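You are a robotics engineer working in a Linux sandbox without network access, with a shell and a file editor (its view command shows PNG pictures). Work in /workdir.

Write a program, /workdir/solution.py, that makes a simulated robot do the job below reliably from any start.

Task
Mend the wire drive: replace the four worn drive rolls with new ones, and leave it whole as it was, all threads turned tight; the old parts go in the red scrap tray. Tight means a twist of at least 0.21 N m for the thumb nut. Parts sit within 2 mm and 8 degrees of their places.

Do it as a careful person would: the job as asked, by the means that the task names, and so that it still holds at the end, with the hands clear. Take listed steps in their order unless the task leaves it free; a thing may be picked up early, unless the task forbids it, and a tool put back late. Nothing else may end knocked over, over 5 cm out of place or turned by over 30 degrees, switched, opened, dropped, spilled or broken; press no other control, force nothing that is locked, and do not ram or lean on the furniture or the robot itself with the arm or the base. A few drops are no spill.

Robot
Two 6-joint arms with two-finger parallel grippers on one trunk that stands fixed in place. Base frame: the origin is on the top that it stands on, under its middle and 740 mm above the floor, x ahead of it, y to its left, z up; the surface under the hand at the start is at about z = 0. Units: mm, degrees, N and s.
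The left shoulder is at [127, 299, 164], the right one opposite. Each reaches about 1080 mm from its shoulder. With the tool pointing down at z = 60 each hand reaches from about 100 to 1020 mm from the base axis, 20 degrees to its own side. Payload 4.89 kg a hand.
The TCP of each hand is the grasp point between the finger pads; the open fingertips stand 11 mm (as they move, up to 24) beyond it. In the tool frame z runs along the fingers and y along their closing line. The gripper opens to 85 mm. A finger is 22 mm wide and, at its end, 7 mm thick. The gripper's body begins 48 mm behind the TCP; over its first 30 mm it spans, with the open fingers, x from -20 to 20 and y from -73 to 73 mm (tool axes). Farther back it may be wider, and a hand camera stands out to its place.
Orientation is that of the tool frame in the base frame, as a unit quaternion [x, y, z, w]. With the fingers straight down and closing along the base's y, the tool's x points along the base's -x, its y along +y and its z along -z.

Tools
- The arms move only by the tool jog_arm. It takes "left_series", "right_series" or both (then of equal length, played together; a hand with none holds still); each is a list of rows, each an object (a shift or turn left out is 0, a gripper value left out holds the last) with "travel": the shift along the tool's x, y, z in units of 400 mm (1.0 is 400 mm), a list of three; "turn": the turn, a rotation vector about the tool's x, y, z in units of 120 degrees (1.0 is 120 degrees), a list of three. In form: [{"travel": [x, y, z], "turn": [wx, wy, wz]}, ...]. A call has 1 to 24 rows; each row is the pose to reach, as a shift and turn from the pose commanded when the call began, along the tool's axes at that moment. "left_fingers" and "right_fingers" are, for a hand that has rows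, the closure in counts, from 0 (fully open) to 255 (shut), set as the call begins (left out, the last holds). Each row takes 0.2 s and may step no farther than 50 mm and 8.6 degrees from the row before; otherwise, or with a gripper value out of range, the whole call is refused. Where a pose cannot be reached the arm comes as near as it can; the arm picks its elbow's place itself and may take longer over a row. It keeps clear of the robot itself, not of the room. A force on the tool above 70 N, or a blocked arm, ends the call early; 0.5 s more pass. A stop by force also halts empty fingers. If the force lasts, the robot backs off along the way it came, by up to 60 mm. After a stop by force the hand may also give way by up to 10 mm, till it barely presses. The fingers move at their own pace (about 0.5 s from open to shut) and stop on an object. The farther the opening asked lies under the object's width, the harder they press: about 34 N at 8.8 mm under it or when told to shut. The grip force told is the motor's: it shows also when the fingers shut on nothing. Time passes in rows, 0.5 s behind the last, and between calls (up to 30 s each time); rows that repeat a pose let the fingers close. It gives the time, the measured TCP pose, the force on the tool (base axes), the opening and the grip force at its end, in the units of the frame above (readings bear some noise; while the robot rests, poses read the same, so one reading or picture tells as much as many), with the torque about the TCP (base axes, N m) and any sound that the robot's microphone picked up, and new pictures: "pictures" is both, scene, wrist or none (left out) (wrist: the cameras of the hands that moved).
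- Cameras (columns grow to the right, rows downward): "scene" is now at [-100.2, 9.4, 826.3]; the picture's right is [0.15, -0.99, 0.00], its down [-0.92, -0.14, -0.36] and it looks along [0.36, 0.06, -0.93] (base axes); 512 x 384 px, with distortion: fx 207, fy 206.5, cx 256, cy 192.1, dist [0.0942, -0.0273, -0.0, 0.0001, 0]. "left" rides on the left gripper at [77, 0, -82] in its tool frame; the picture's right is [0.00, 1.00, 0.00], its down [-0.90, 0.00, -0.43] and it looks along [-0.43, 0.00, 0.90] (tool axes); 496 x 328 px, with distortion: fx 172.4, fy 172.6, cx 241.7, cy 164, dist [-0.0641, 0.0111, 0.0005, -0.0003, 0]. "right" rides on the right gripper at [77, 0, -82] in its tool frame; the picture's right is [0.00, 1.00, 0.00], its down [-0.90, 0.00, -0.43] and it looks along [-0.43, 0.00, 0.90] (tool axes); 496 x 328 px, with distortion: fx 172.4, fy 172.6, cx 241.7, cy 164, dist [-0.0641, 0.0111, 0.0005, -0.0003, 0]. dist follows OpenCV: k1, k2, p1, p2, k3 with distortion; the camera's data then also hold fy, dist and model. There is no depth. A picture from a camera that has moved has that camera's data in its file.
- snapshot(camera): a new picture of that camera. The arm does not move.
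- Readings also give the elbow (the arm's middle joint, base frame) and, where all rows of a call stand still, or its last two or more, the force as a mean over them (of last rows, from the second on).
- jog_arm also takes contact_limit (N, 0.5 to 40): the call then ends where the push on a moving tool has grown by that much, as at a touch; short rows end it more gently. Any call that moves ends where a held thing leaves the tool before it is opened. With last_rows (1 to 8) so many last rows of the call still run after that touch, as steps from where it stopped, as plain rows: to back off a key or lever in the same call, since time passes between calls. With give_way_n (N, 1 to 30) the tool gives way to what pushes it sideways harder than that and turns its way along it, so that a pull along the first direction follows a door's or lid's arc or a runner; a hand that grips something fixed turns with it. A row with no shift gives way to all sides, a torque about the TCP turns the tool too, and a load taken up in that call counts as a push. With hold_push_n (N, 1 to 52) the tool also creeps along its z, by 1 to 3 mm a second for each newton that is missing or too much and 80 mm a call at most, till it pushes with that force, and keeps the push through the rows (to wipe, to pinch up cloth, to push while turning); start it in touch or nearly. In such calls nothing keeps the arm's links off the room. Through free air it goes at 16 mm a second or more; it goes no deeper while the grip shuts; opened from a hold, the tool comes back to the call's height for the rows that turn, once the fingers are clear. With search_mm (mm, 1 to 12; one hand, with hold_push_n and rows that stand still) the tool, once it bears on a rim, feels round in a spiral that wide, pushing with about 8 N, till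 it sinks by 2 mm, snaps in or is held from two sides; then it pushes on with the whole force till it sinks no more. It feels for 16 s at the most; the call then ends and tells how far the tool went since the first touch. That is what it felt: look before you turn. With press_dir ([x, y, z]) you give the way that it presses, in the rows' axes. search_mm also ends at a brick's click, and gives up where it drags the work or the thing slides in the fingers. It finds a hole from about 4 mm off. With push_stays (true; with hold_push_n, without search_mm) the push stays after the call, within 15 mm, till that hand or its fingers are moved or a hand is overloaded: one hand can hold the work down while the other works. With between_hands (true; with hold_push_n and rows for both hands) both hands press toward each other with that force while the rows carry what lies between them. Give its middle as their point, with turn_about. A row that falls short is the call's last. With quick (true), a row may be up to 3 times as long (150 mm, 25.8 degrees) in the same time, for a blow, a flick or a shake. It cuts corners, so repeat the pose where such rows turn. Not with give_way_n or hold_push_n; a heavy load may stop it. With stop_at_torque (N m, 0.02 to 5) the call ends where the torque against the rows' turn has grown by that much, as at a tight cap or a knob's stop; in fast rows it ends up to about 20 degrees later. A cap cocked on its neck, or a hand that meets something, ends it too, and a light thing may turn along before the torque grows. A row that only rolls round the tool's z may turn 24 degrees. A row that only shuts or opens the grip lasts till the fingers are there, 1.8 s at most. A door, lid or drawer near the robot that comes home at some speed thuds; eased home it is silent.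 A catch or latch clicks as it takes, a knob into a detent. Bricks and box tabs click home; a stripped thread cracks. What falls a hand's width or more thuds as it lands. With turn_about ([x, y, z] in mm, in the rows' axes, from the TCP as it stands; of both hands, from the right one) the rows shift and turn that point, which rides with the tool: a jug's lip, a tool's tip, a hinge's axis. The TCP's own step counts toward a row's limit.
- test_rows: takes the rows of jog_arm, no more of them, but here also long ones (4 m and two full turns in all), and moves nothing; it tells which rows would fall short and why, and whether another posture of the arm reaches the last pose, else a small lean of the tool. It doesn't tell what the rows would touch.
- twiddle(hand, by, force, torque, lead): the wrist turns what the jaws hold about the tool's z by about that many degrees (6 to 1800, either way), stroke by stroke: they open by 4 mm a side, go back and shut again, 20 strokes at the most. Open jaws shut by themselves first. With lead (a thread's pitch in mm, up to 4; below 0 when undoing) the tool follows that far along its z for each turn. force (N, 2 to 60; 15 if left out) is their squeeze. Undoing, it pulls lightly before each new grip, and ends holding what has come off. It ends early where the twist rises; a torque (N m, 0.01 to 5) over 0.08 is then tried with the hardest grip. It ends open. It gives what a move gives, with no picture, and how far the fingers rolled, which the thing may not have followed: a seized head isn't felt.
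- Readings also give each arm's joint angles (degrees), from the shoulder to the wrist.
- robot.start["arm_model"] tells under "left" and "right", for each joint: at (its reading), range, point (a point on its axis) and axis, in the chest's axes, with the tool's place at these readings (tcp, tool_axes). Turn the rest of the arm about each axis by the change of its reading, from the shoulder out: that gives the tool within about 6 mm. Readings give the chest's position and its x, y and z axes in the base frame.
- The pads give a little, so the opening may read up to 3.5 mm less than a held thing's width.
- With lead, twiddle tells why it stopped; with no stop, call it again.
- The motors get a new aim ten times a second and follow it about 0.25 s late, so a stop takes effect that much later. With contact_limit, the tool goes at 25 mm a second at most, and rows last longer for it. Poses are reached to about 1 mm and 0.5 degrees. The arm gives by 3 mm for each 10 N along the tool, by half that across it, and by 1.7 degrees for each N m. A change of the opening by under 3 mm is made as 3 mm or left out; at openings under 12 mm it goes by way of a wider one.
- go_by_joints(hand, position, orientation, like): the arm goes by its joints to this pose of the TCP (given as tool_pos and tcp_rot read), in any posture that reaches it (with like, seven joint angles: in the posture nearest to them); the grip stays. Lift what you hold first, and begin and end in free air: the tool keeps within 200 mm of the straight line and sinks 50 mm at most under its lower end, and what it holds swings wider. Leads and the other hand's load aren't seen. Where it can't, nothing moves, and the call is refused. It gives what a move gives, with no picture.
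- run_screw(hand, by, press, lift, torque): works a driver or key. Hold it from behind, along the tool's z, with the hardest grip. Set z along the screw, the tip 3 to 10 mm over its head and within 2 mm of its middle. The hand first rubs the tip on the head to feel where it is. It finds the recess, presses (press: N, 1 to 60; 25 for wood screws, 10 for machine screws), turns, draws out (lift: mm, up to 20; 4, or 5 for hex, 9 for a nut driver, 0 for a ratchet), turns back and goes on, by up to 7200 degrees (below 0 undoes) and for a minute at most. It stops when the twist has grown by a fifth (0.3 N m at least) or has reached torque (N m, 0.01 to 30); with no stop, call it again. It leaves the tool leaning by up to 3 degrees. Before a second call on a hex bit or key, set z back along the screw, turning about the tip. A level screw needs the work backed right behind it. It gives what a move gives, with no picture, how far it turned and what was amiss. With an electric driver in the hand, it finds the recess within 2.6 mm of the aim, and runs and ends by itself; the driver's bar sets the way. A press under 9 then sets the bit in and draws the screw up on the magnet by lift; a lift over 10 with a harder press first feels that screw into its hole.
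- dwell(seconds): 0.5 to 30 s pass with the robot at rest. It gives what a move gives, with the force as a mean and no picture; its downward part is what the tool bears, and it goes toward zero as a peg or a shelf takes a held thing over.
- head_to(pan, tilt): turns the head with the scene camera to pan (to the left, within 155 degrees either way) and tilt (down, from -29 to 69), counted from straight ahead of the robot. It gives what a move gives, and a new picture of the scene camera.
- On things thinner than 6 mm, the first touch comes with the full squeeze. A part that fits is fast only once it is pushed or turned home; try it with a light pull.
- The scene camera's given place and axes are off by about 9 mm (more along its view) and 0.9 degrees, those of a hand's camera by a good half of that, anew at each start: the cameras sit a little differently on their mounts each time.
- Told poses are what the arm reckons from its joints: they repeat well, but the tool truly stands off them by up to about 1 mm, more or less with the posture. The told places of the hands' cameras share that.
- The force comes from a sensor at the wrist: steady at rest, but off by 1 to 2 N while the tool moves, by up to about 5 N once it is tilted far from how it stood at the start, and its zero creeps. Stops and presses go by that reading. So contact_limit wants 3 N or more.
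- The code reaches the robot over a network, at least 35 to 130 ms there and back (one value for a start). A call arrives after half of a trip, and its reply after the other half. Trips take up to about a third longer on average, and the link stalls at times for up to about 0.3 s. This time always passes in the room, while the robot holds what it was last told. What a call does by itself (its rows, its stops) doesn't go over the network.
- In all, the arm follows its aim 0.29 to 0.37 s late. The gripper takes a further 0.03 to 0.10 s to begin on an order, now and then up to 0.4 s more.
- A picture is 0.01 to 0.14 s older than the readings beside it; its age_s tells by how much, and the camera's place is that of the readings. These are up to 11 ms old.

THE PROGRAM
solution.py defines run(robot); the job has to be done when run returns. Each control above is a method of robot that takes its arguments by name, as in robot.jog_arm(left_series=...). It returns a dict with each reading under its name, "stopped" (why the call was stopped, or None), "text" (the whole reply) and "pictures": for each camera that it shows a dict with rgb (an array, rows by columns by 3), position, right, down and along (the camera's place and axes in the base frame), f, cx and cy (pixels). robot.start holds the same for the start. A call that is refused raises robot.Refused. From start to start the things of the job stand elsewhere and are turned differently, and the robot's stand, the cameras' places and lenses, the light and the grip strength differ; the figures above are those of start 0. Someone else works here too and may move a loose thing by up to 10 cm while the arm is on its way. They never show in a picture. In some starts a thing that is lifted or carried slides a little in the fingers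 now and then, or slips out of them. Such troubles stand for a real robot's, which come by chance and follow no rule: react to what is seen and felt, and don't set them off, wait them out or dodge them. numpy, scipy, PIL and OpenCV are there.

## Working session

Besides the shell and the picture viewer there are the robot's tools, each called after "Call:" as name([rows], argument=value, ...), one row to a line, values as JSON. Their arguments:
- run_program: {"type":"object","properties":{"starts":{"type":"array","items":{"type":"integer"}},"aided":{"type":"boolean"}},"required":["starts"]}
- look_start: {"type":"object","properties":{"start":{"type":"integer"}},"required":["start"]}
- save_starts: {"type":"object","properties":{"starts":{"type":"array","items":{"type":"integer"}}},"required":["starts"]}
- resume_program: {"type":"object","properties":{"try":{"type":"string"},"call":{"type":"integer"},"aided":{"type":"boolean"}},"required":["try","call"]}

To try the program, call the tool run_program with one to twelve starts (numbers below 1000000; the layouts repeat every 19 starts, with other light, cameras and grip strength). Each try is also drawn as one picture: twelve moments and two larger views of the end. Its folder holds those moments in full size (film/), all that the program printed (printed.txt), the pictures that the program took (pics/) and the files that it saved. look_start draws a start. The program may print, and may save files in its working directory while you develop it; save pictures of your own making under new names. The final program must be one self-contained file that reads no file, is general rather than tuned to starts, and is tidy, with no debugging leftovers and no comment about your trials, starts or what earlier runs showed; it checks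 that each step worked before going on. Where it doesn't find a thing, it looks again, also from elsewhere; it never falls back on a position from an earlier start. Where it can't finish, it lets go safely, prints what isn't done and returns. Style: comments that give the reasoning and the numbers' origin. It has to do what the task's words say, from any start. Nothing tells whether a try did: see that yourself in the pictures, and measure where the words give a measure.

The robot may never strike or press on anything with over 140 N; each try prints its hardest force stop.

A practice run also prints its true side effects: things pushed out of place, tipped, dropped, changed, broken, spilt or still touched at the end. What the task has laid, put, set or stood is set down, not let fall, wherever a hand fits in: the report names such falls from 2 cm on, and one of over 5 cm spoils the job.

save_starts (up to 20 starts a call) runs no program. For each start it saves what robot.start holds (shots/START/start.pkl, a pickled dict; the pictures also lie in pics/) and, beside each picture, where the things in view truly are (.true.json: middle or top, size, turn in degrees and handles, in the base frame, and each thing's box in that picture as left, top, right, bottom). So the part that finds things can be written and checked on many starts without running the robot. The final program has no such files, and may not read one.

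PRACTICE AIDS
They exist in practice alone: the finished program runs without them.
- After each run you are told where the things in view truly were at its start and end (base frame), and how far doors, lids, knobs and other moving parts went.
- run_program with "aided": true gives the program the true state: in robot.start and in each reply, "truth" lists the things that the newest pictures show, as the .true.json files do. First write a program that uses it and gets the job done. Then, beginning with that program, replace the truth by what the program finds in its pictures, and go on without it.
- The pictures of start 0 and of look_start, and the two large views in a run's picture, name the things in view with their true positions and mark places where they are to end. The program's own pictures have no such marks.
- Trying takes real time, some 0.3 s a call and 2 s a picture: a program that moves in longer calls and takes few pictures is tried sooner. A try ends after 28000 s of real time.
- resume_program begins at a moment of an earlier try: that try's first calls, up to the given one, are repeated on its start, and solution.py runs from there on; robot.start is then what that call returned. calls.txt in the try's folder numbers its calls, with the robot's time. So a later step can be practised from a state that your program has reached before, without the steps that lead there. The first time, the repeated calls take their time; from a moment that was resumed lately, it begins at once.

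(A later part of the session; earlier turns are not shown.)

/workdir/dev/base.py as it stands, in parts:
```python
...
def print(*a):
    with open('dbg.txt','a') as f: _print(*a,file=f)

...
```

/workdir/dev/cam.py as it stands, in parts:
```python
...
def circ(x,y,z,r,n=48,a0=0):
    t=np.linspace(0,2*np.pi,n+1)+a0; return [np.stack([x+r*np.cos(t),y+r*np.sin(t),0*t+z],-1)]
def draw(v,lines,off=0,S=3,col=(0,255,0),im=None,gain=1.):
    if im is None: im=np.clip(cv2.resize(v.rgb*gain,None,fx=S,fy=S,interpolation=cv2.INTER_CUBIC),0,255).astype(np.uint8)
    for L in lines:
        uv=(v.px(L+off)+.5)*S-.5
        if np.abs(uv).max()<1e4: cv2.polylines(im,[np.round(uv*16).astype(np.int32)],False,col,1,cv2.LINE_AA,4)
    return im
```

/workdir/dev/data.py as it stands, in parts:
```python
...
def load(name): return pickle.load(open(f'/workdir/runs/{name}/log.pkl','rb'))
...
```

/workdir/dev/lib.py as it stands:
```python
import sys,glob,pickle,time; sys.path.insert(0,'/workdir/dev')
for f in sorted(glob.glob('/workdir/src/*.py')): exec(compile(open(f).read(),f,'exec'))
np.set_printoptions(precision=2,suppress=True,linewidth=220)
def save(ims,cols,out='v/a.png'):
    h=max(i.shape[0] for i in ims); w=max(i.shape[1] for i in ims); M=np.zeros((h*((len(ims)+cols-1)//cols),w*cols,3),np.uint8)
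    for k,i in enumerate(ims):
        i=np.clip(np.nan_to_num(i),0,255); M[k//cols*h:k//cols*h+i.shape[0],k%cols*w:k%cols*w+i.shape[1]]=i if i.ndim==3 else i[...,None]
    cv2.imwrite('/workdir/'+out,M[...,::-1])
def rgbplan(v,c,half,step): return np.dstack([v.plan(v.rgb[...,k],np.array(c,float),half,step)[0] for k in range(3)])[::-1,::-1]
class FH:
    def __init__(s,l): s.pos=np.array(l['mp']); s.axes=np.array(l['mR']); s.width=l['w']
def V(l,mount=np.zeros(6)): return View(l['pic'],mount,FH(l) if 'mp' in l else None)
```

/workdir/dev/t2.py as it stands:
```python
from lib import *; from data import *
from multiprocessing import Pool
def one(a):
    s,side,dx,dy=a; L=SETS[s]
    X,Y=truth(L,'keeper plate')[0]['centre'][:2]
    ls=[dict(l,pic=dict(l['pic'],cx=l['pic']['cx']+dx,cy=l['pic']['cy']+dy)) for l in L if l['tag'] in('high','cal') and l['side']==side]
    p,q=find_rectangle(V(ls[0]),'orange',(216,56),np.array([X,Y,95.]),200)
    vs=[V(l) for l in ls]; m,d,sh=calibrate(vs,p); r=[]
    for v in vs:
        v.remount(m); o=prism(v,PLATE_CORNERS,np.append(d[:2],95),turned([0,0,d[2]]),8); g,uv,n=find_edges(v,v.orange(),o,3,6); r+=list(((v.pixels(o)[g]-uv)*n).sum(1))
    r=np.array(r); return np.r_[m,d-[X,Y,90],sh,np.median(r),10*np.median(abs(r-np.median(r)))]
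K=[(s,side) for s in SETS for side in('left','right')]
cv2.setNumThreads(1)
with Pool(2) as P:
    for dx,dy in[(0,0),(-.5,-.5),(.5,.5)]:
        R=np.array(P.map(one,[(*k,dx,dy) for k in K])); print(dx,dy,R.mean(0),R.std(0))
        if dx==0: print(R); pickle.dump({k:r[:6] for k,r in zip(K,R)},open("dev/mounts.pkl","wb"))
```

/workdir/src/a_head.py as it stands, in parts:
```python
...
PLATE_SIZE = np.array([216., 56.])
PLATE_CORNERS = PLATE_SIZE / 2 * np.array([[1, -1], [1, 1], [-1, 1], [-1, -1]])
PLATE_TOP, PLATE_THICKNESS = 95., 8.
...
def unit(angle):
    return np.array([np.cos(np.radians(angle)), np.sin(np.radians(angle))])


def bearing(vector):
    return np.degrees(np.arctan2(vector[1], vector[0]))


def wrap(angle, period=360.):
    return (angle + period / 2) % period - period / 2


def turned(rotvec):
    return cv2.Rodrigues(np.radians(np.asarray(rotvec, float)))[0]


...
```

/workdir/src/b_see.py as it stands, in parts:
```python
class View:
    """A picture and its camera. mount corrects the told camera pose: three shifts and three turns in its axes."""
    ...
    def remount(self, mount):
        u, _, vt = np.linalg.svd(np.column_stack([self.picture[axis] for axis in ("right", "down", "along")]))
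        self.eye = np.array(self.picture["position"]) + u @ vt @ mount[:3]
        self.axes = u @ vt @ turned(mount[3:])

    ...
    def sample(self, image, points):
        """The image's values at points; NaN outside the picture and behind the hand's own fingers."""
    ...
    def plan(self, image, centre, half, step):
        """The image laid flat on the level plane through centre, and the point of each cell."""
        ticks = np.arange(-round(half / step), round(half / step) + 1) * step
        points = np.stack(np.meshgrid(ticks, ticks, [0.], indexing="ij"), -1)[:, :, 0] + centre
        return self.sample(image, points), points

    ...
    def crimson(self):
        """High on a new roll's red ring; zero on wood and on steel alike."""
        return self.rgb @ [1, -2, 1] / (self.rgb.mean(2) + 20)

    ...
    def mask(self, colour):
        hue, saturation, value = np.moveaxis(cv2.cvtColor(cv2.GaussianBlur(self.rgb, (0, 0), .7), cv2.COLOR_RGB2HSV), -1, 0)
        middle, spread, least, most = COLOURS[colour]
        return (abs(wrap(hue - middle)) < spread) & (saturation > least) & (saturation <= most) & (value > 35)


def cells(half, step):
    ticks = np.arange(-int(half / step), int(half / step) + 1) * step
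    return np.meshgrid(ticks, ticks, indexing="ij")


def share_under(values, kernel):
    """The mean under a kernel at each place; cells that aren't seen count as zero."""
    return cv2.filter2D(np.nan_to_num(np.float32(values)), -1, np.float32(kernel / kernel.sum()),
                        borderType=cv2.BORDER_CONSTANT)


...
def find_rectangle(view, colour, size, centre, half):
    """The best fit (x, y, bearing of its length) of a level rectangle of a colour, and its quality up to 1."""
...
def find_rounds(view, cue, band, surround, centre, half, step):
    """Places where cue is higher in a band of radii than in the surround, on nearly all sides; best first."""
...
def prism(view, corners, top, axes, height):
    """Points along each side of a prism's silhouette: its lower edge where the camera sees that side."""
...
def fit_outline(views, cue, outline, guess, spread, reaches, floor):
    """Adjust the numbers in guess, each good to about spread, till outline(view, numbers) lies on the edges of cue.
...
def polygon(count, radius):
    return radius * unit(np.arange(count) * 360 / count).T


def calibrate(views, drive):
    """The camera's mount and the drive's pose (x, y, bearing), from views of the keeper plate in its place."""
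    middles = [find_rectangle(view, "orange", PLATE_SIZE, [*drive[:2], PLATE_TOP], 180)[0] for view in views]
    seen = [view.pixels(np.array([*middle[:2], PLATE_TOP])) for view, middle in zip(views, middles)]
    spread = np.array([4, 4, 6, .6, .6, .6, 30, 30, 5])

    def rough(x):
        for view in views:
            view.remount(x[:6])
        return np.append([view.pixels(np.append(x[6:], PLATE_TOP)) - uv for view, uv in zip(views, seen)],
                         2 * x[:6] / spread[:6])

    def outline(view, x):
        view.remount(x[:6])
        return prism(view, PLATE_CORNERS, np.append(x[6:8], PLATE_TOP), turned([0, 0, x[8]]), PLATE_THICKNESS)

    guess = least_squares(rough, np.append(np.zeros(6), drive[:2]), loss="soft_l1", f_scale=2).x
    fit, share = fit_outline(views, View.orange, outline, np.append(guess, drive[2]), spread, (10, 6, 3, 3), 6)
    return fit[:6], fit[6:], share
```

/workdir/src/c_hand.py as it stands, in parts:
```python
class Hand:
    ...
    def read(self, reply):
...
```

```bash
cd /workdir && python - <<'E'
s=open('/workdir/src/b_see.py').read()
i=s.index('def calibrate')
s=s[:i]+'''def calibrate(views, drive):
    """The camera's mount and the drive's pose (x, y, bearing), from views of the keeper plate in its place."""
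    middles = [find_rectangle(view, "orange", PLATE_SIZE, [*drive[:2], PLATE_TOP], 180)[0] for view in views]
    rays = [np.append(middle[:2], PLATE_TOP) - view.eye for view, middle in zip(views, middles)]

    def rough(x):
        # The plate's ends may lie outside a picture, so only the miss across its length counts.
        eyes = [view.eye + view.axes @ x[:3] for view in views]
        hits = np.array([eye + ray * (PLATE_TOP - eye[2]) / ray[2] for eye, ray in zip(eyes, rays)])
        return np.append((hits[:, :2] - x[3:]) @ unit(drive[2] + 90), .2 * x[:3])

    def outline(view, x):
        view.remount(x[:6])
        return prism(view, PLATE_CORNERS, np.append(x[6:8], PLATE_TOP), turned([0, 0, x[8]]), PLATE_THICKNESS)

    guess = least_squares(rough, [0, 0, 0, *drive[:2]]).x
    fit, share = fit_outline(views, View.orange, outline, [*guess[:3], 0, 0, 0, *guess[3:], drive[2]],
                             [4, 4, 8, .6, .6, .6, 4, 4, 4], (12, 6, 3, 3), 6)
    return fit[:6], fit[6:], share
'''
open('/workdir/src/b_see.py','w').write(s)
E
sed -i 's/\[(0,0),(-.5,-.5),(.5,.5)\]/[(0,0)]/' dev/t2.py; OMP_NUM_THREADS=1 python dev/t2.py
cat > dev/t3.py <<'E'
from lib import *; from data import *
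M=pickle.load(open('dev/mounts.pkl','rb'))
for s,L in SETS.items():
    for l in L:
        if l['tag'] in('self','cal','scene'): continue
        v=V(l,M[s,l['side']]); T=[t for t in l['truth'] if t['name']=='new drive roll' and 'centre' in t]; t=time.time()
        F=find_rounds(v,v.crimson(),(12,17),(20,27),np.array([v.eye[0],v.eye[1],12]),min(450,v.eye[2]*1.3),2.)
        d=lambda p:min([np.linalg.norm(p[:2]-t['centre'][:2]) for t in T]+[99])
        print(s,l['tag'],l['side'][0],len(T),' '.join(f'{q:.2f}/{d(p):.0f}' for p,q in F if d(p)<15),'| false',' '.join(f'{q:.2f}' for p,q in F if d(p)>=15 and q>.03),round(time.time()-t,1))
E
python dev/t3.py | grep -v 'roll low'
```

```text
0 0 [  9.88   0.01   0.15   0.29  -0.41  -0.22  -5.23 136.08  -0.3    0.05    nan    nan] [ 36.62   4.74  22.36   1.53   3.22   0.98  18.94 525.84   5.19   0.08    nan    nan]
[[    5.92     0.63    19.15    -0.11     3.01     0.56     9.2    301.51     3.24     0.02    -0.2      3.29]
 [   -3.93     1.23    -2.04    -0.06     0.32     0.1    -11.58   306.69   -14.13     0.01     1.25     7.2 ]
 [   -0.15     1.53     1.02     0.       0.       0.     -11.3    298.39     2.       0.        nan      nan]
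 [    4.74    -2.69    -0.49     0.       0.       0.      32.36   910.85    -2.       0.        nan      nan]
 [   -2.75     8.06    11.64     2.02    -0.26     0.35     8.31   296.76     5.67     0.       0.57     7.43]
 [   -0.06     5.28     2.72     0.       0.       0.     -37.15 -1063.73    -2.       0.        nan      nan]
 [   -2.89    -5.16    -5.09     0.06    -0.85    -0.07    13.33  -308.87    -4.58     0.01    -0.48    12.6 ]
 [   -4.49    -3.03    -0.63     0.74     1.42     0.14    -0.02  -150.04     0.11     0.18     0.82     2.46]
 [    3.24    10.43   -62.76    -3.73    -0.01     0.14    11.74  -389.23     5.93     0.07     0.31     2.89]
 [    0.56    -4.02     0.37     1.15     0.04    -0.03     0.68   149.23    -0.22     0.18     1.27     2.24]
 [   -0.38    -3.17    -1.62     0.       0.       0.     -29.49   854.25     2.       0.        nan      nan]
 [   -3.2     -0.02     0.01     0.       0.       0.     -29.29   838.33     2.       0.        nan      nan]
 [    0.31    -4.6     -9.42     0.25     2.1     -3.65    -9.06   121.94     4.21     0.23    -0.03     2.45]
 [  141.47    -4.28    49.3      3.73   -11.46    -0.62   -20.91  -260.93    -6.47     0.04    -1.1     16.17]]
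2 high l 4 0.01/13 | false 0.27 0.26 0.23 0.20 0.19 0.19 0.19 0.17 0.17 0.16 0.15 0.13 0.13 0.12 0.10 0.06 0.05 0.05 0.04 0.04 0.04 0.03 0.2
2 survey l 4  | false 0.20 0.17 0.13 0.13 0.13 0.12 0.11 0.09 0.09 0.07 0.06 0.04 0.03 0.03 0.2
2 survey l 4 0.02/13 | false 0.35 0.33 0.31 0.29 0.23 0.21 0.21 0.21 0.19 0.17 0.16 0.16 0.16 0.14 0.14 0.13 0.13 0.13 0.12 0.12 0.11 0.11 0.10 0.10 0.08 0.07 0.04 0.2
2 survey l 4  | false 0.25 0.23 0.21 0.16 0.13 0.13 0.12 0.12 0.10 0.09 0.07 0.07 0.07 0.06 0.06 0.05 0.05 0.2
2 roll high l 4  | false 0.25 0.1
2 roll high l 4  | false 0.20 0.20 0.17 0.15 0.14 0.12 0.06 0.2
2 high r 4 0.29/3 0.27/3 0.25/4 0.10/2 | false 0.24 0.22 0.20 0.17 0.14 0.14 0.12 0.07 0.07 0.05 0.05 0.05 0.05 0.04 0.04 0.03 0.03 0.03 0.2
2 survey r 4 0.20/5 0.17/4 0.14/5 0.09/3 | false 0.16 0.14 0.13 0.12 0.12 0.10 0.09 0.07 0.07 0.06 0.04 0.2
2 survey r 4 0.29/3 0.27/4 0.12/4 | false 0.44 0.27 0.27 0.26 0.18 0.16 0.16 0.16 0.15 0.15 0.15 0.15 0.15 0.15 0.14 0.13 0.13 0.12 0.11 0.11 0.07 0.05 0.04 0.04 0.03 0.2
2 survey r 4 0.23/4 0.21/2 | false 0.24 0.18 0.17 0.17 0.16 0.15 0.14 0.11 0.11 0.11 0.10 0.10 0.10 0.06 0.03 0.03 0.03 0.03 0.2
2 roll high r 4 0.37/3 0.36/2 0.28/7 | false 0.18 0.2
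2 roll high r 4 0.39/4 0.31/3 0.17/2 | false 0.05 0.04 0.2
2 roll high r 4 0.41/4 0.33/5 | false 0.04 0.03 0.2
5 high l 4 0.25/4 0.10/3 0.10/2 | false 0.30 0.14 0.13 0.13 0.11 0.11 0.10 0.06 0.04 0.04 0.04 0.04 0.03 0.03 0.03 0.2
5 roll high l 4 0.57/3 0.07/2 | false 0.05 0.2
5 roll high l 4 0.29/2 | false 0.15 0.15 0.07 0.06 0.04 0.2
5 high r 4 0.29/1 0.28/2 0.15/2 | false 0.21 0.19 0.16 0.13 0.13 0.12 0.11 0.09 0.08 0.03 0.3
5 survey r 4 0.22/1 0.20/2 0.18/2 0.04/4 | false 0.18 0.17 0.17 0.16 0.15 0.14 0.14 0.14 0.09 0.08 0.05 0.04 0.2
5 survey r 4 0.37/5 0.35/3 0.27/4 0.07/3 | false 0.26 0.24 0.24 0.19 0.17 0.17 0.15 0.14 0.12 0.11 0.11 0.11 0.10 0.10 0.08 0.07 0.05 0.04 0.04 0.04 0.04 0.3
5 survey r 4 0.19/2 0.16/5 | false 0.23 0.21 0.21 0.18 0.18 0.17 0.15 0.10 0.07 0.06 0.05 0.05 0.05 0.04 0.04 0.04 0.03 0.3
5 roll high r 4 0.47/2 0.32/3 | false 0.05 0.04 0.2
5 roll high r 4 0.53/4 0.45/1 0.19/1 | false 0.11 0.06 0.06 0.2
5 roll high r 4 0.49/0 0.37/0 0.26/1 | false 0.11 0.07 0.04 0.03 0.2
6 high l 4 0.27/10 0.26/7 0.24/6 | false 0.25 0.22 0.21 0.16 0.14 0.13 0.11 0.10 0.09 0.09 0.09 0.07 0.06 0.05 0.05 0.04 0.03 0.03 0.03 0.2
6 roll high l 4 0.36/2 | false 0.04 0.2
6 roll high l 4 0.46/5 0.35/2 | false 0.14 0.13 0.13 0.12 0.04 0.1
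6 high r 4 0.38/3 0.29/1 0.28/3 | false 0.24 0.17 0.15 0.15 0.14 0.09 0.07 0.06 0.05 0.05 0.05 0.05 0.04 0.04 0.04 0.03 0.2
6 survey r 4 0.29/2 0.28/4 0.23/1 0.22/2 | false 0.19 0.18 0.18 0.17 0.13 0.12 0.05 0.03 0.03 0.2
6 survey r 4 0.36/2 | false 0.27 0.25 0.21 0.19 0.18 0.16 0.16 0.15 0.14 0.14 0.13 0.12 0.12 0.08 0.06 0.05 0.04 0.2
6 survey r 3 0.38/2 0.28/2 0.19/1 | false 0.25 0.19 0.18 0.11 0.10 0.09 0.09 0.07 0.07 0.06 0.05 0.04 0.2
6 roll high r 4 0.49/1 | false  0.1
7 high l 4 0.31/14 0.25/13 | false 0.29 0.29 0.18 0.15 0.14 0.14 0.12 0.12 0.07 0.06 0.05 0.05 0.05 0.04 0.03 0.2
7 roll high l 4 0.40/8 | false 0.08 0.2
7 roll high l 4 0.44/9 0.42/8 | false 0.17 0.16 0.13 0.04 0.04 0.03 0.2
7 roll high l 4 0.52/8 0.44/9 | false 0.06 0.04 0.03 0.2
7 roll high l 4 0.27/8 | false 0.06 0.06 0.03 0.2
7 high r 4 0.37/9 0.28/7 0.28/7 | false 0.25 0.19 0.18 0.17 0.15 0.14 0.13 0.07 0.05 0.05 0.03 0.2
7 survey r 4 0.30/7 0.25/10 0.24/11 0.22/12 | false 0.16 0.14 0.14 0.13 0.13 0.12 0.11 0.05 0.04 0.2
7 survey r 4 0.39/7 0.29/7 0.28/10 0.15/13 | false 0.28 0.23 0.23 0.20 0.20 0.17 0.17 0.17 0.16 0.14 0.13 0.12 0.12 0.09 0.09 0.08 0.07 0.06 0.05 0.03 0.2
7 survey r 4 0.31/7 0.29/6 0.26/7 | false 0.20 0.19 0.18 0.18 0.16 0.15 0.14 0.08 0.08 0.08 0.07 0.07 0.06 0.06 0.06 0.05 0.04 0.2
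7 roll high r 4 0.48/2 | false 0.13 0.07 0.06 0.04 0.2
7 roll high r 4 0.46/4 | false 0.05 0.2
10 high l 4 0.13/4 | false 0.17 0.12 0.11 0.11 0.07 0.06 0.04 0.2
10 roll high l 4  | false 0.07 0.06 0.06 0.05 0.05 0.04 0.2
10 roll high l 4  | false 0.10 0.2
10 high r 4 0.31/3 0.23/6 0.20/3 | false 0.24 0.18 0.17 0.15 0.13 0.13 0.10 0.06 0.06 0.06 0.04 0.03 0.03 0.4
10 survey r 4 0.26/4 0.23/3 0.20/7 0.17/9 | false 0.19 0.19 0.17 0.13 0.12 0.12 0.11 0.11 0.07 0.07 0.05 0.04 0.03 0.3
10 survey r 4 0.47/4 0.24/4 0.22/3 | false 0.24 0.23 0.20 0.19 0.18 0.16 0.15 0.14 0.13 0.11 0.10 0.10 0.10 0.10 0.09 0.08 0.05 0.05 0.04 0.04 0.04 0.04 0.03 0.2
10 survey r 4 0.30/2 0.21/6 | false 0.21 0.18 0.17 0.16 0.14 0.14 0.13 0.13 0.12 0.10 0.07 0.04 0.04 0.03 0.03 0.03 0.03 0.2
10 roll high r 4 0.50/2 | false  0.1
10 roll high r 4 0.42/3 | false  0.2
10 roll high r 4 0.39/2 | false 0.05 0.03 0.2
13 high l 4 0.32/3 0.29/3 0.28/3 | false 0.25 0.21 0.17 0.17 0.15 0.14 0.12 0.09 0.06 0.05 0.05 0.04 0.03 0.03 0.2
13 high r 4 0.32/2 0.28/2 0.11/4 | false 0.27 0.18 0.17 0.17 0.16 0.14 0.12 0.07 0.05 0.05 0.05 0.04 0.04 0.03 0.03 0.03 0.2
13 survey r 4 0.24/1 0.23/2 0.19/2 0.14/2 | false 0.20 0.19 0.16 0.15 0.14 0.13 0.11 0.07 0.07 0.06 0.05 0.04 0.04 0.2
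13 survey r 4 0.46/3 0.35/4 0.20/2 0.05/9 | false 0.30 0.29 0.23 0.21 0.19 0.18 0.16 0.14 0.13 0.11 0.11 0.09 0.08 0.08 0.07 0.07 0.06 0.05 0.05 0.05 0.03 0.2
13 survey r 4 0.33/2 | false 0.14 0.13 0.13 0.12 0.09 0.09 0.08 0.07 0.06 0.06 0.05 0.05 0.04 0.04 0.04 0.03 0.03 0.03 0.03 0.2
13 roll high r 4 0.48/4 0.47/3 0.45/2 0.36/2 | false 0.15 0.12 0.09 0.09 0.05 0.2
13 roll high r 4 0.54/1 0.47/3 | false 0.10 0.08 0.06 0.06 0.06 0.06 0.3
13 roll high r 4 0.43/3 0.43/1 0.28/2 | false  0.2
13 roll high r 4 0.46/2 0.43/1 0.33/0 | false 0.11 0.2
18 high l 4  | false 0.30 0.25 0.24 0.22 0.20 0.17 0.16 0.15 0.11 0.11 0.10 0.10 0.10 0.08 0.07 0.06 0.04 0.04 0.03 0.3
18 roll high l 4 0.24/2 0.20/5 0.11/13 | false 0.03 0.3
18 roll high l 4 0.35/10 0.25/2 | false  0.3
18 high r 4 0.05/7 | false 0.18 0.15 0.13 0.13 0.12 0.11 0.10 0.09 0.07 0.06 0.05 0.05 0.04 0.03 0.2
18 survey r 4  | false 0.21 0.21 0.19 0.16 0.15 0.15 0.14 0.11 0.09 0.04 0.03 0.3
18 survey r 4  | false 0.29 0.25 0.23 0.19 0.16 0.16 0.14 0.14 0.11 0.10 0.09 0.07 0.05 0.05 0.05 0.04 0.04 0.04 0.04 0.03 0.03 0.2
18 survey r 4  | false 0.21 0.16 0.13 0.13 0.13 0.11 0.11 0.11 0.11 0.09 0.07 0.07 0.07 0.07 0.06 0.06 0.06 0.05 0.04 0.04 0.04 0.03 0.4
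18 roll high r 4  | false 0.29 0.1
18 roll high r 4 0.40/8 | false 0.21 0.14 0.07 0.05 0.05 0.1
18 roll high r 4  | false 0.11 0.05 0.05 0.2
numpy/_core/fromnumeric.py:3860: RuntimeWarning: Mean of empty slice.
  return _methods._mean(a, axis=axis, dtype=dtype,
numpy/_core/_methods.py:144: RuntimeWarning: invalid value encountered in scalar divide
  ret = ret.dtype.type(ret / rcount)
numpy/_core/fromnumeric.py:3860: RuntimeWarning: Mean of empty slice.
  return _methods._mean(a, axis=axis, dtype=dtype,
numpy/_core/_methods.py:144: RuntimeWarning: invalid value encountered in scalar divide
  ret = ret.dtype.type(ret / rcount)
```

```bash
cd /workdir && python - <<'E'
s=open('/workdir/src/b_see.py').read()
s=s.replace("so only the miss across its length counts.","so the miss along its length counts little.")
s=s.replace("return np.append((hits[:, :2] - x[3:]) @ unit(drive[2] + 90), .2 * x[:3])","return np.append((hits[:, :2] - x[3:]) @ np.column_stack([.15 * unit(drive[2]), unit(drive[2] + 90)]), .2 * x[:3])")
open('/workdir/src/b_see.py','w').write(s)
E
OMP_NUM_THREADS=1 python dev/t2.py 2>&1 | head -16
cat > dev/t3.py <<'E'
from lib import *; from data import *
M=pickle.load(open('dev/mounts.pkl','rb')); R=[]; ims=[]
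for s,L in SETS.items():
    for l in L:
        if l['tag'] in('self','scene'): continue
        v=V(l,M[s,l['side']]); T=[t for k in (l,L[0]) for t in k['truth'] if t['name']=='new drive roll' and 'centre' in t]
        cr=v.crimson(); wd=v.mask('wood'); st=(v.rgb[...,2]-.66*v.rgb[...,1])/(v.rgb[...,1]+20); bl=v.mask('blue')
        for p,q in find_rounds(v,cr,(12,17),(20,27),np.array([v.eye[0],v.eye[1],12]),min(450,v.eye[2]*1.3),2.):
            d=min([np.linalg.norm(p[:2]-t['centre'][:2]) for t in T]+[99])
            if q<.04: continue
            c=lambda im,r:v.sample(im,p+np.c_[polygon(24,r),np.zeros(24)])
            R.append([d<8,d,q,np.nanmean(c(cr,14.5))-np.nanmean(c(cr,6)),np.nanmean(c(wd,32)),np.nanpercentile(c(st,16),20),np.nanmean(c(st,16)),np.linalg.norm(p-v.eye),s])
            ims.append(rgbplan(v,p,40,1))
R=np.array(R); t=R[:,0]>0
print(t.sum(),(~t).sum()); print(np.nanpercentile(R[t],[0,1,3,10,50,97],axis=0)); print(np.nanpercentile(R[~t],[10,50,90,99,100],axis=0))
ok=(R[:,2]>.07)&(R[:,3]>.05)&(R[:,4]>.3)&(R[:,5]>.08)&(R[:,6]<.45)
print(R[t&~ok]); print(R[~t&ok]); save([ims[i] for i in np.r_[np.where(t&~ok)[0],np.where(~t&ok)[0]]],16)
E
python dev/t3.py 2>&1 | grep -v -i -e warn -e nanmean | head -60
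```

```text
0 0 [ 0.36 -0.17 -1.41  0.05  0.07 -0.06 -0.02 -0.    0.08  0.62 -0.17  1.53] [2.85 2.72 6.11 0.33 0.28 0.41 0.45 0.4  0.17 0.02 0.04 0.24]
[[  1.95   0.53  -0.63  -0.17   0.09  -0.49   0.15  -0.59   0.19   0.61  -0.16   1.49]
 [ -5.46   2.72  -5.13  -0.3    0.31  -0.09  -0.37  -0.09   0.35   0.63  -0.14   1.41]
 [ -0.21   0.67   1.15  -0.35   0.13   0.28  -0.52  -0.43   0.07   0.58  -0.22   2.  ]
 [  5.88  -2.02  -1.52   0.08  -0.25  -0.46   0.22  -0.12  -0.01   0.64  -0.15   1.29]
 [ -2.45  -0.98  17.44  -0.15   0.12  -0.03   0.73   0.13   0.09   0.63  -0.13   1.45]
 [ -0.18   7.12  -0.96   0.06   0.1   -0.27   0.36   0.05   0.19   0.62  -0.17   1.21]
 [ -0.52  -0.38  -2.5    0.44   0.34   0.72  -0.28   0.06  -0.04   0.64  -0.21   1.48]
 [ -0.78  -1.61  -6.27   0.39   0.07  -0.59  -0.17  -0.55   0.26   0.64  -0.23   1.39]
 [  1.33   2.12  -4.52  -0.36   0.01   0.5    0.52   0.31   0.09   0.6   -0.22   1.63]
 [  1.32  -2.91  -4.95   0.6   -0.2   -0.56   0.2    0.26   0.19   0.63  -0.13   1.35]
 [  2.64  -1.38  -0.85   0.52  -0.66   0.13  -0.48   0.97  -0.41   0.63  -0.12   1.4 ]
 [ -2.42   0.28  -2.59  -0.12   0.06   0.06   0.21   0.37   0.     0.63  -0.14   1.6 ]
 [  4.84  -3.71 -10.58   0.35   0.44   0.39   0.12  -0.29  -0.01   0.6   -0.25   2.09]
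 [ -0.93  -2.9    2.22  -0.26   0.45  -0.4   -1.01  -0.12   0.11   0.62  -0.17   1.66]]
339 994
[[  1.     0.05   0.05   0.09   0.59  -0.06   0.07 143.44   2.  ]
 [  1.     0.12   0.08   0.14   0.64   0.08   0.14 149.67   2.  ]
 [  1.     0.3    0.1    0.19   0.69   0.12   0.16 160.71   2.  ]
 [  1.     0.53   0.18   0.26   0.91   0.15   0.18 169.29   2.  ]
 [  1.     1.14   0.34   0.51   1.     0.2    0.22 321.27   7.  ]
 [  1.     3.     0.59   0.93   1.     0.29   0.3  546.24  18.  ]]
[[  0.    97.25   0.05  -0.25   0.    -0.29  -0.1  242.26   2.  ]
 [  0.    99.     0.1   -0.08   0.1   -0.01   0.1  426.33   7.  ]
 [  0.    99.     0.19   0.02   0.5    0.83   1.11 573.91  18.  ]
 [  0.    99.     0.29   0.24   0.58   1.22   1.35 624.44  18.  ]
 [  0.    99.     0.52   0.36   0.76   1.3    1.42 644.78  18.  ]]
[[  1.     0.66   0.05   0.19   0.72   0.29   0.29 463.01   5.  ]
 [  1.     1.9    0.07   0.51   0.67   0.2    0.26 155.31   5.  ]
 [  1.     2.93   0.14   0.18   0.62  -0.06   0.09 278.7    6.  ]
 [  1.     0.88   0.32   0.75   0.69   0.06   0.09 289.14   6.  ]
 [  1.     1.53   0.57   0.83   1.     0.08   0.13 168.43  10.  ]
 [  1.     2.45   0.17   0.6    0.67   0.04   0.07 294.75  13.  ]]
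[]
```

```bash
cd /workdir && cat > dev/t4.py <<'E'
from lib import *; from data import *
M=pickle.load(open('dev/mounts.pkl','rb')); R=[]; ims=[]; PR=[]
def fit_roll(v,top):
    cr=v.crimson()
    for it in range(4):
        vals,pts=v.plan(cr,top,26,.5); x,y=cells(20,.5); r=np.hypot(x,y)
        k=np.exp(-(r-14.3)**2/(2*1.2**2))
        sc=share_under(vals,k); sc=sc[36:-36,36:-36]; w=np.maximum(sc-.9*sc.max()-.1*sc.min(),0)
        top=(pts[36:-36,36:-36]*w[...,None]).sum((0,1))/w.sum()
    return top
A=np.arange(0,360,3.)
def polar(v,im,top,rs): return np.array([v.sample(im,top+np.c_[r*unit(A).T,0*A]) for r in rs])
for s,L in SETS.items():
    for l in L:
        if not l['tag'].startswith('roll'): continue
        v=V(l,M[s,l['side']]); T=[t for t in l['truth'] if t['name']=='new drive roll' and 'centre' in t]
        t=min(T,key=lambda t:np.linalg.norm(l['mp'][:2]-t['centre'][:2]))
        if np.linalg.norm(l['mp'][:2]-t['centre'][:2])>10: continue
        top=fit_roll(v,np.array([*t['centre'][:2],12.])+[2,-2,0]); out=[]
        for im in (v.rgb[...,2],v.rgb.mean(2),v.rgb[...,2]-.5*v.rgb[...,1]):
            P=polar(v,im,top,np.arange(8,10.6,.5)).mean(0); h=-(P*np.exp(6j*np.radians(A))).mean()*2
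            out+=[wrap(np.degrees(np.angle(h))/6-30-t['yaw'],60),abs(h)]
        R.append([s,l['mp'][2],*(top[:2]-t['centre'][:2]),*out])
        if l['mp'][2]<100:
            im=rgbplan(v,top,25,.25); ims.append(im*200/np.nanpercentile(im,98)); PR.append([np.nanmean(polar(v,im,top,np.arange(4,24,1.)),1) for im in (v.crimson(),v.rgb[...,2]/100)])
R=np.array(R); lo=R[:,1]<100
print(R[lo]); print(R[lo].std(0),R[~lo].std(0)); print(np.mean(PR,0)); save(ims,9)
E
python dev/t4.py
```

```text
[[ 2.   70.5   0.34  0.18 -0.14  9.73 -0.23  9.1  -0.07  5.18]
 [ 2.   69.7   0.18 -0.31 -0.38 21.66 -0.4  21.04 -0.35 11.  ]
 [ 2.   70.   -0.87  0.35  0.18  8.86  0.01  8.62  0.39  4.52]
 [ 2.   70.3  -0.73 -0.09  0.06  9.6   0.17  9.21 -0.25  4.97]
 [ 2.   69.4  -1.01 -0.34  0.15  7.9  -0.14  7.33  0.45  4.24]
 [ 5.   80.1  -0.09 -0.17 -0.2  21.15 -0.18 20.89 -0.2  10.64]
 [ 5.   75.6  -0.91 -0.36 -0.88  9.11 -0.91  8.65 -0.85  4.78]
 [ 5.   74.6   0.21 -0.15  0.11  9.43  0.08  9.12  0.22  4.95]
 [ 5.   74.5   0.04 -0.2   0.03  9.19  0.2   9.12 -0.17  4.71]
 [ 6.   75.4   0.7  -0.18  1.06  9.97  1.12  9.3   0.95  5.24]
 [ 6.   75.6   0.66  0.33 -0.41 11.76 -0.32 11.29 -0.57  6.19]
 [ 6.   75.2   0.32  0.5  -0.54  7.78 -0.51  7.65 -0.75  3.94]
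 [ 7.   75.2   0.08 -0.31 -1.02 12.65 -1.04 11.77 -1.02  6.77]
 [ 7.   74.6   0.04 -0.01 -0.61 12.75 -0.61 12.03 -0.64  6.7 ]
 [ 7.   75.5   0.23 -0.14  0.58 31.12  0.62 30.08  0.52 16.12]
 [ 7.   74.9   0.53 -0.35  0.24 10.29  0.21 10.5   0.33  5.08]
 [10.   74.9   0.55  0.27 -0.37 29.68 -0.38 28.94 -0.37 15.38]
 [10.   75.2   0.88  0.53 -0.31 13.68 -0.28 12.6  -0.29  7.44]
 [10.   74.5   0.53  0.15  0.17  7.56 -0.19  7.26  0.56  3.85]
 [10.   74.7   0.44  0.81  0.21  8.22  0.11  7.34  0.1   4.59]
 [10.   75.2   0.09 -0.07  0.25 10.94  0.13 10.32  0.36  5.82]
 [13.   74.9   0.8   0.44 -1.18 11.16 -1.29 10.97 -1.13  5.77]
 [13.   75.1  -0.22 -0.08  0.59  8.37  0.51  7.82  0.52  4.53]
 [13.   74.8   0.36  0.52  0.16 12.89  0.34 12.08 -0.04  7.05]
 [18.   75.    0.25 -0.08 -0.88  9.74 -0.73  9.6  -0.89  4.93]
 [18.   75.3   0.43  0.25 -0.34 10.67 -0.57 10.24  0.22  5.77]
 [18.   74.8  -0.63 -0.37 -1.11 12.4  -1.07 12.09 -1.14  6.44]
 [18.   74.8  -0.81 -0.81  0.43 10.61  0.37 10.36  0.59  5.45]
 [18.   75.   -1.4  -0.52 -0.28 11.78 -0.37 11.72 -0.32  5.97]]
[5.28 2.21 0.6  0.36 0.53 5.87 0.54 5.75 0.57 3.  ] [5.14 0.4  0.59 0.44 0.74 3.83 0.72 3.73 0.83 1.98]
[[ 0.    0.01  0.01  0.02  0.02  0.01  0.02  0.05  0.16  0.4   0.73  0.81  0.52  0.23  0.08  0.03  0.01  0.01  0.   -0.  ]
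 [ 0.17  0.18  0.2   0.22  0.36  0.71  1.01  1.08  1.02  0.76  0.43  0.36  0.6   0.94  1.07  1.    0.75  0.54  0.47  0.45]]
```

View /workdir/v/a.png

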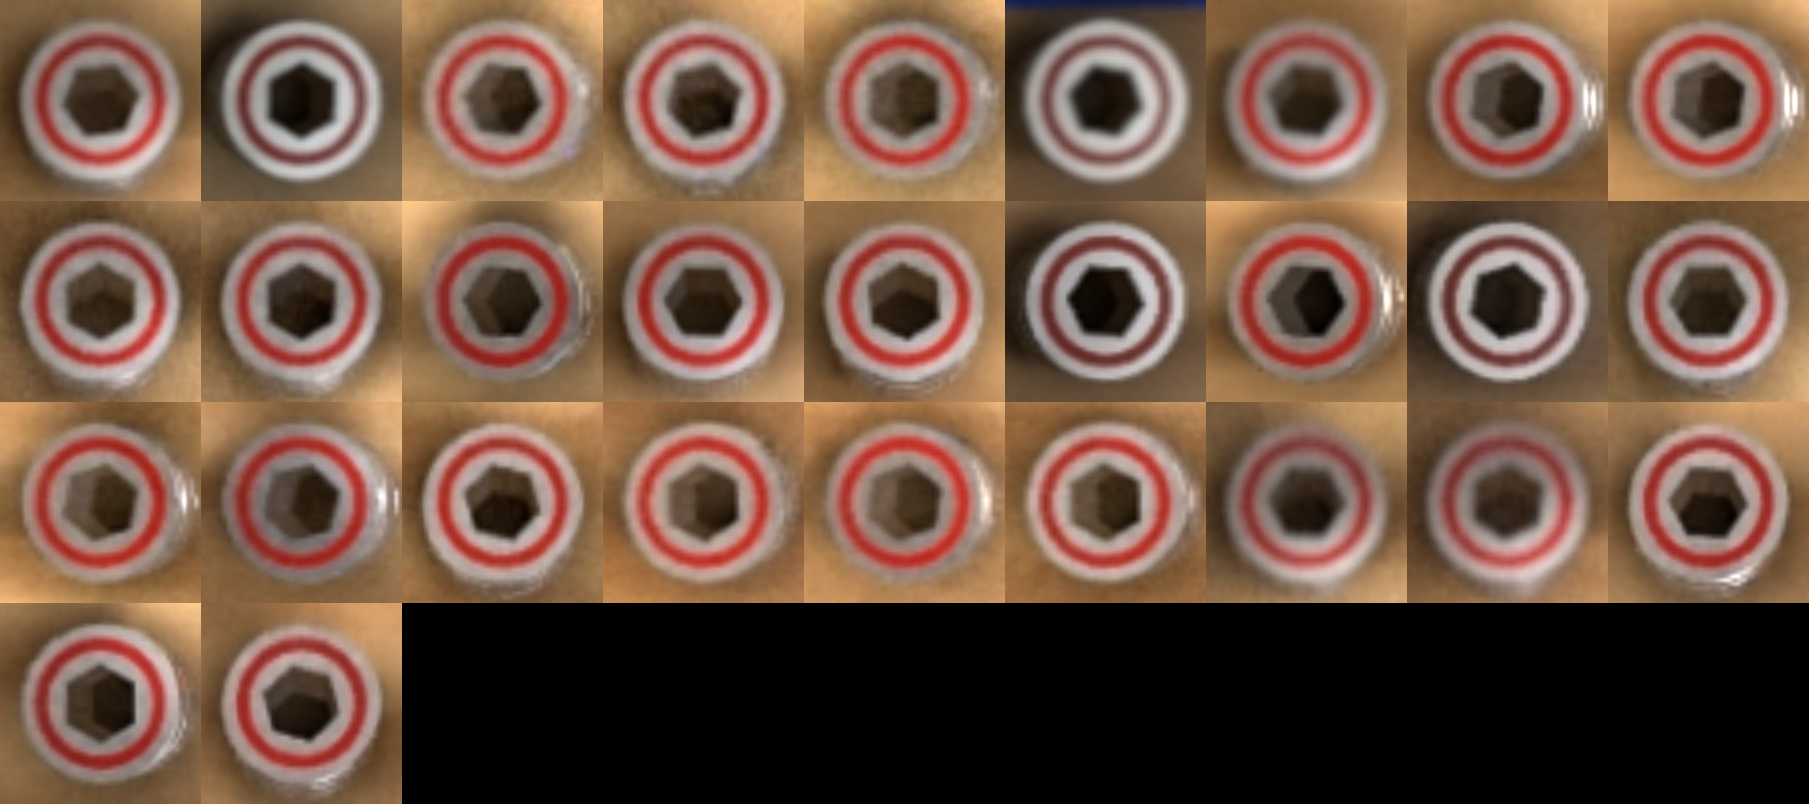

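```bash
cd /workdir && cat > dev/t5.py <<'E'
from lib import *; from data import *
D={r:load(f'{r}_start0') for r in('002','004','005','006','007','008')}
ls=D['002'][7:13]+[l for l in D['004'][:10] if l['tag']!='nut down']; del ls[3]
vs=[View(l['pic']) for l in ls]
def outline(view,x):
    view.remount(x[:6]); return prism(view, PLATE_CORNERS, np.append(x[6:8], PLATE_TOP), turned([0, 0, x[8]]), PLATE_THICKNESS)
x,sh=fit_outline(vs,View.orange,outline,[.5,-1.5,4,0,.2,.5,250,120,90],[4,4,8,.6,.6,.6,4,4,4],(6,3,3),6); m=x[:6]; print(x,sh); np.save('dev/mount0.npy',x)
ims=[]
for r,i in[('008',0),('008',1),('004',3),('004',7),('008',2),('008',3),('004',0),('004',1),('008',4)]:
    l=D[r][i]; v=V(l,m); z=18 if l['mp'][2]<100 else l['mp'][2]-14
    c=np.array([*l['mp'][:2],z]); ims.append(rgbplan(v,c,35,.3).clip(0)**.5*20)
    f,sh=fit_outline([v],lambda v:-v.rgb[...,0],lambda v,x:prism(v,polygon(24,x[3]),np.array([x[0],x[1],z]),np.eye(3),x[2]),[*c[:2],10,15],[5,5,5,1],(6,3,2),3)
    T=[t['centre'] for t in l['truth'] if t['name']=='thumb nut' and 'centre' in t and np.hypot(*(c[:2]-t['centre'][:2]))<10]
    print(r,i,l['tag'],f,round(sh,2),T,l['mp'])
def ring(v,x,R):
    A=R@turned([0,x[3],0]); o=prism(v,polygon(24,16.2),x[:3],A,0); i=prism(v,polygon(24,13.2),x[:3],A,0)
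    return np.concatenate([o,i[:,::-1]])
for i in(0,2,3,4,7):
    l=D['006'][i]; v=V(l,m); c=l['mp']-[0,0,11.5]; R=turned([0,0,bearing(l['mR'][:,1])-90])
    f,sh=fit_outline([v],View.crimson,lambda v,x:ring(v,x,R),[*c,0],[3,1,3,5],(5,3,2),.03)
    print(l['tag'],f[:3]-l['mp'],f[2:],round(sh,2)); ims.append(rgbplan(v,f[:3],35,.3)*2)
M=pickle.load(open('dev/mounts.pkl','rb')); R=[]
for s,L in SETS.items():
    for l in L:
        if l['tag']!='roll low': continue
        v=V(l,M[s,l['side']]); A=turned([0,0,bearing(l['mR'][:,1])-90])
        f,sh=fit_outline([v],View.crimson,lambda v,x:ring(v,x,A),[*l['mp'][:2],12,0],[3,1,3,5],(5,3,2),.03)
        if sh>.3: R.append([*f[2:],sh])
print(np.mean(R,0),np.std(R,0),len(R))
v=V(D['005'][1],m); A=np.arange(0,360,3.)
for sx in(-1,1):
    for sy in(-1,1):
        c=np.array([x[6]+20.5*sx,x[7]+38*sy,85.5]); ims.append(rgbplan(v,c,35,.3))
        P=np.mean([v.sample(v.rgb[...,2],c+np.c_[r*unit(A).T,0*A]) for r in np.arange(7,10.1,.5)],0); h=(P*np.exp(6j*np.radians(A))).mean()*2; print(np.degrees(np.angle(h))/6,abs(h))
save(ims,7)
E
python dev/t5.py
```

```text
[ -0.11  -1.65   4.14   0.05   0.41   0.36 250.21 119.07  90.15] 0.5403846153846154
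008 0 nut [369.08 -80.42   5.65  19.43] 0.1 [[370.0, -80.0, 9.0]] [369.9 -80.   70.2]
008 1 nut [369.02 -80.87   8.76  13.57] 0.85 [[370.0, -80.0, 9.0]] [370.4 -81.   32.1]
004 3 nut down [367.81 -81.07  14.7   11.12] 0.11 [[370.0, -80.0, 9.0]] [370.4 -80.2  31.5]
004 7 nut down [388.68 -20.18   9.92  13.4 ] 0.88 [[390.0, -19.0, 9.0]] [390.7 -19.6  32.1]
008 2 nut held [369.39 -81.03  10.3   14.28] 1.0 [[370.0, -80.0, 137.0]] [370.3 -80.4 160.3]
008 3 nut held [249.14  27.48  11.58  14.8 ] 0.88 [[250.0, 28.0, 137.0]] [250.1  28.  160. ]
004 0 nut [249.82  27.77  12.13  14.96] 0.81 [[250.0, 28.0, 117.0]] [250.2  28.1 139. ]
004 1 nut lifted [248.93  27.38  12.41  16.12] 0.78 [[250.0, 28.0, 146.0]] [250.   27.7 168.6]
008 4 nut on [251.76  28.73  20.7   16.45] 0.06 [[250.0, 28.0, 112.0]] [250.2  27.8 134.9]
held1 [  0.24   0.02 -11.04] [12.46  0.4 ] 1.0
held2 [ -2.57  -0.67 -10.95] [12.55  0.22] 1.0
held up [ -2.6   -0.69 -11.03] [49.67  0.3 ] 1.0
over [ -3.12  -0.88 -10.59] [114.31   0.54] 1.0
over [ -2.7   -0.52 -10.89] [103.01  -0.33] 1.0
[12.54 -0.25  1.  ] [0.27 0.3  0.  ] 29
0.9443467585892128 12.77896433208899
-1.172935921062665 13.419204138701334
17.33609627079237 0.9902354132971057
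-5.515484735571294 2.809395767919254
```

View /workdir/v/a.png

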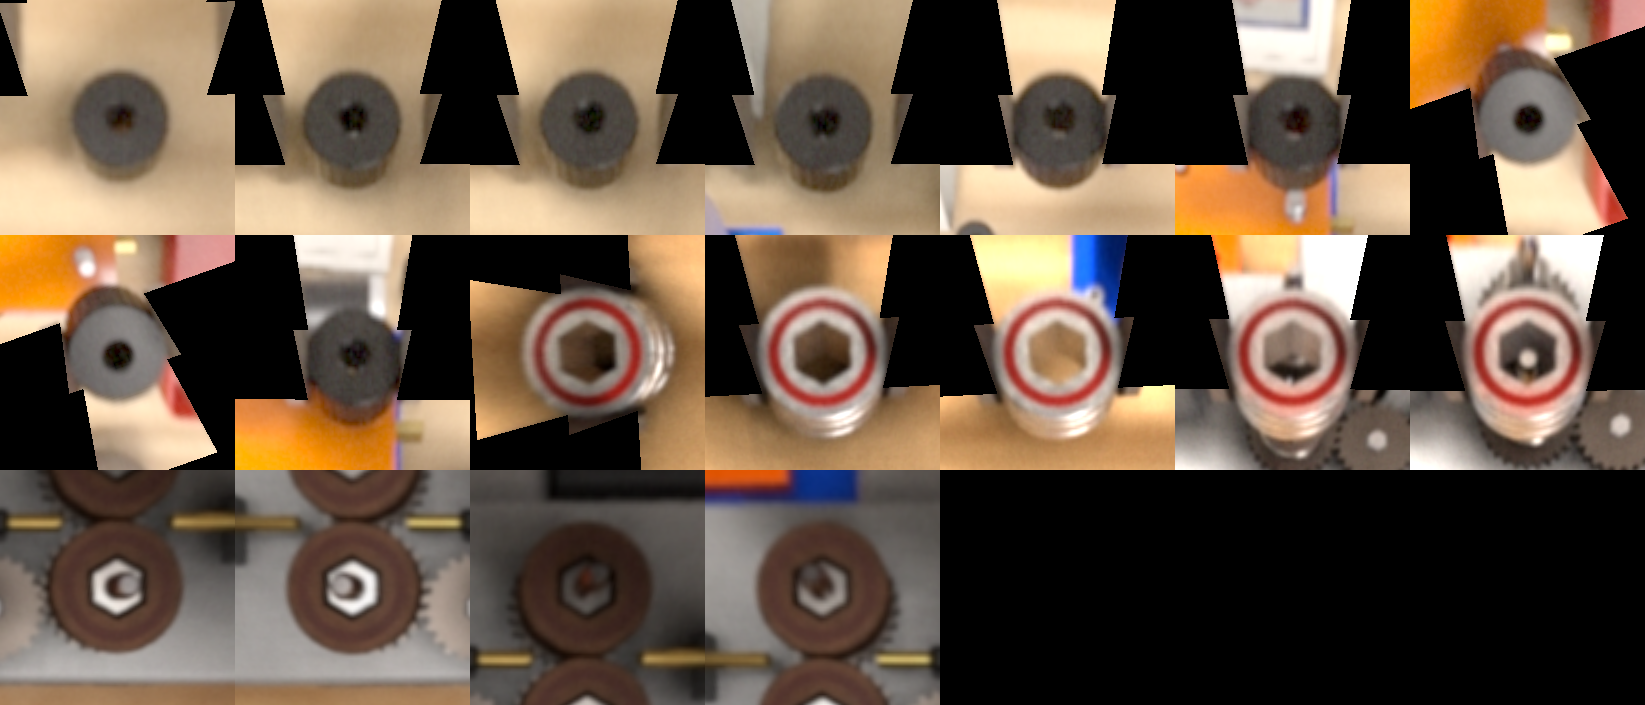

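```bash
cd /workdir && cat > dev/t6.py <<'E'
from lib import *; from data import *; import cam
M=pickle.load(open('dev/mounts.pkl','rb')); ims=[]
G=cam.circ(0,0,0,48)+cam.circ(0,0,25,48)+cam.circ(0,0,100,35)+cam.box(-160,35,-22,22,118,148)
for s,tag,k in[(7,'roll high',-1),(5,'roll high',-1),(2,'roll high',-1),(5,'roll low',-1),(5,'cal',-1),(7,'scene',0)]:
    l=[l for l in SETS[s] if l['tag']==tag][k]; v=cam.View(l['pic'],M.get((s,l['side']),np.zeros(6))); v.rgb=v.rgb**.6*10; print(v.c)
    ims.append(cam.draw(v,G,S=1.3)[:,:640])
save(ims,3)
E
python dev/t6.py
```

```text
[107.26 -41.52 237.1 ]
[172.93   2.21 231.84]
[184.04  82.16 237.82]
[172.42   1.81 156.61]
[302.67 -36.49 231.49]
[-95.4   0.1 829.3]
```

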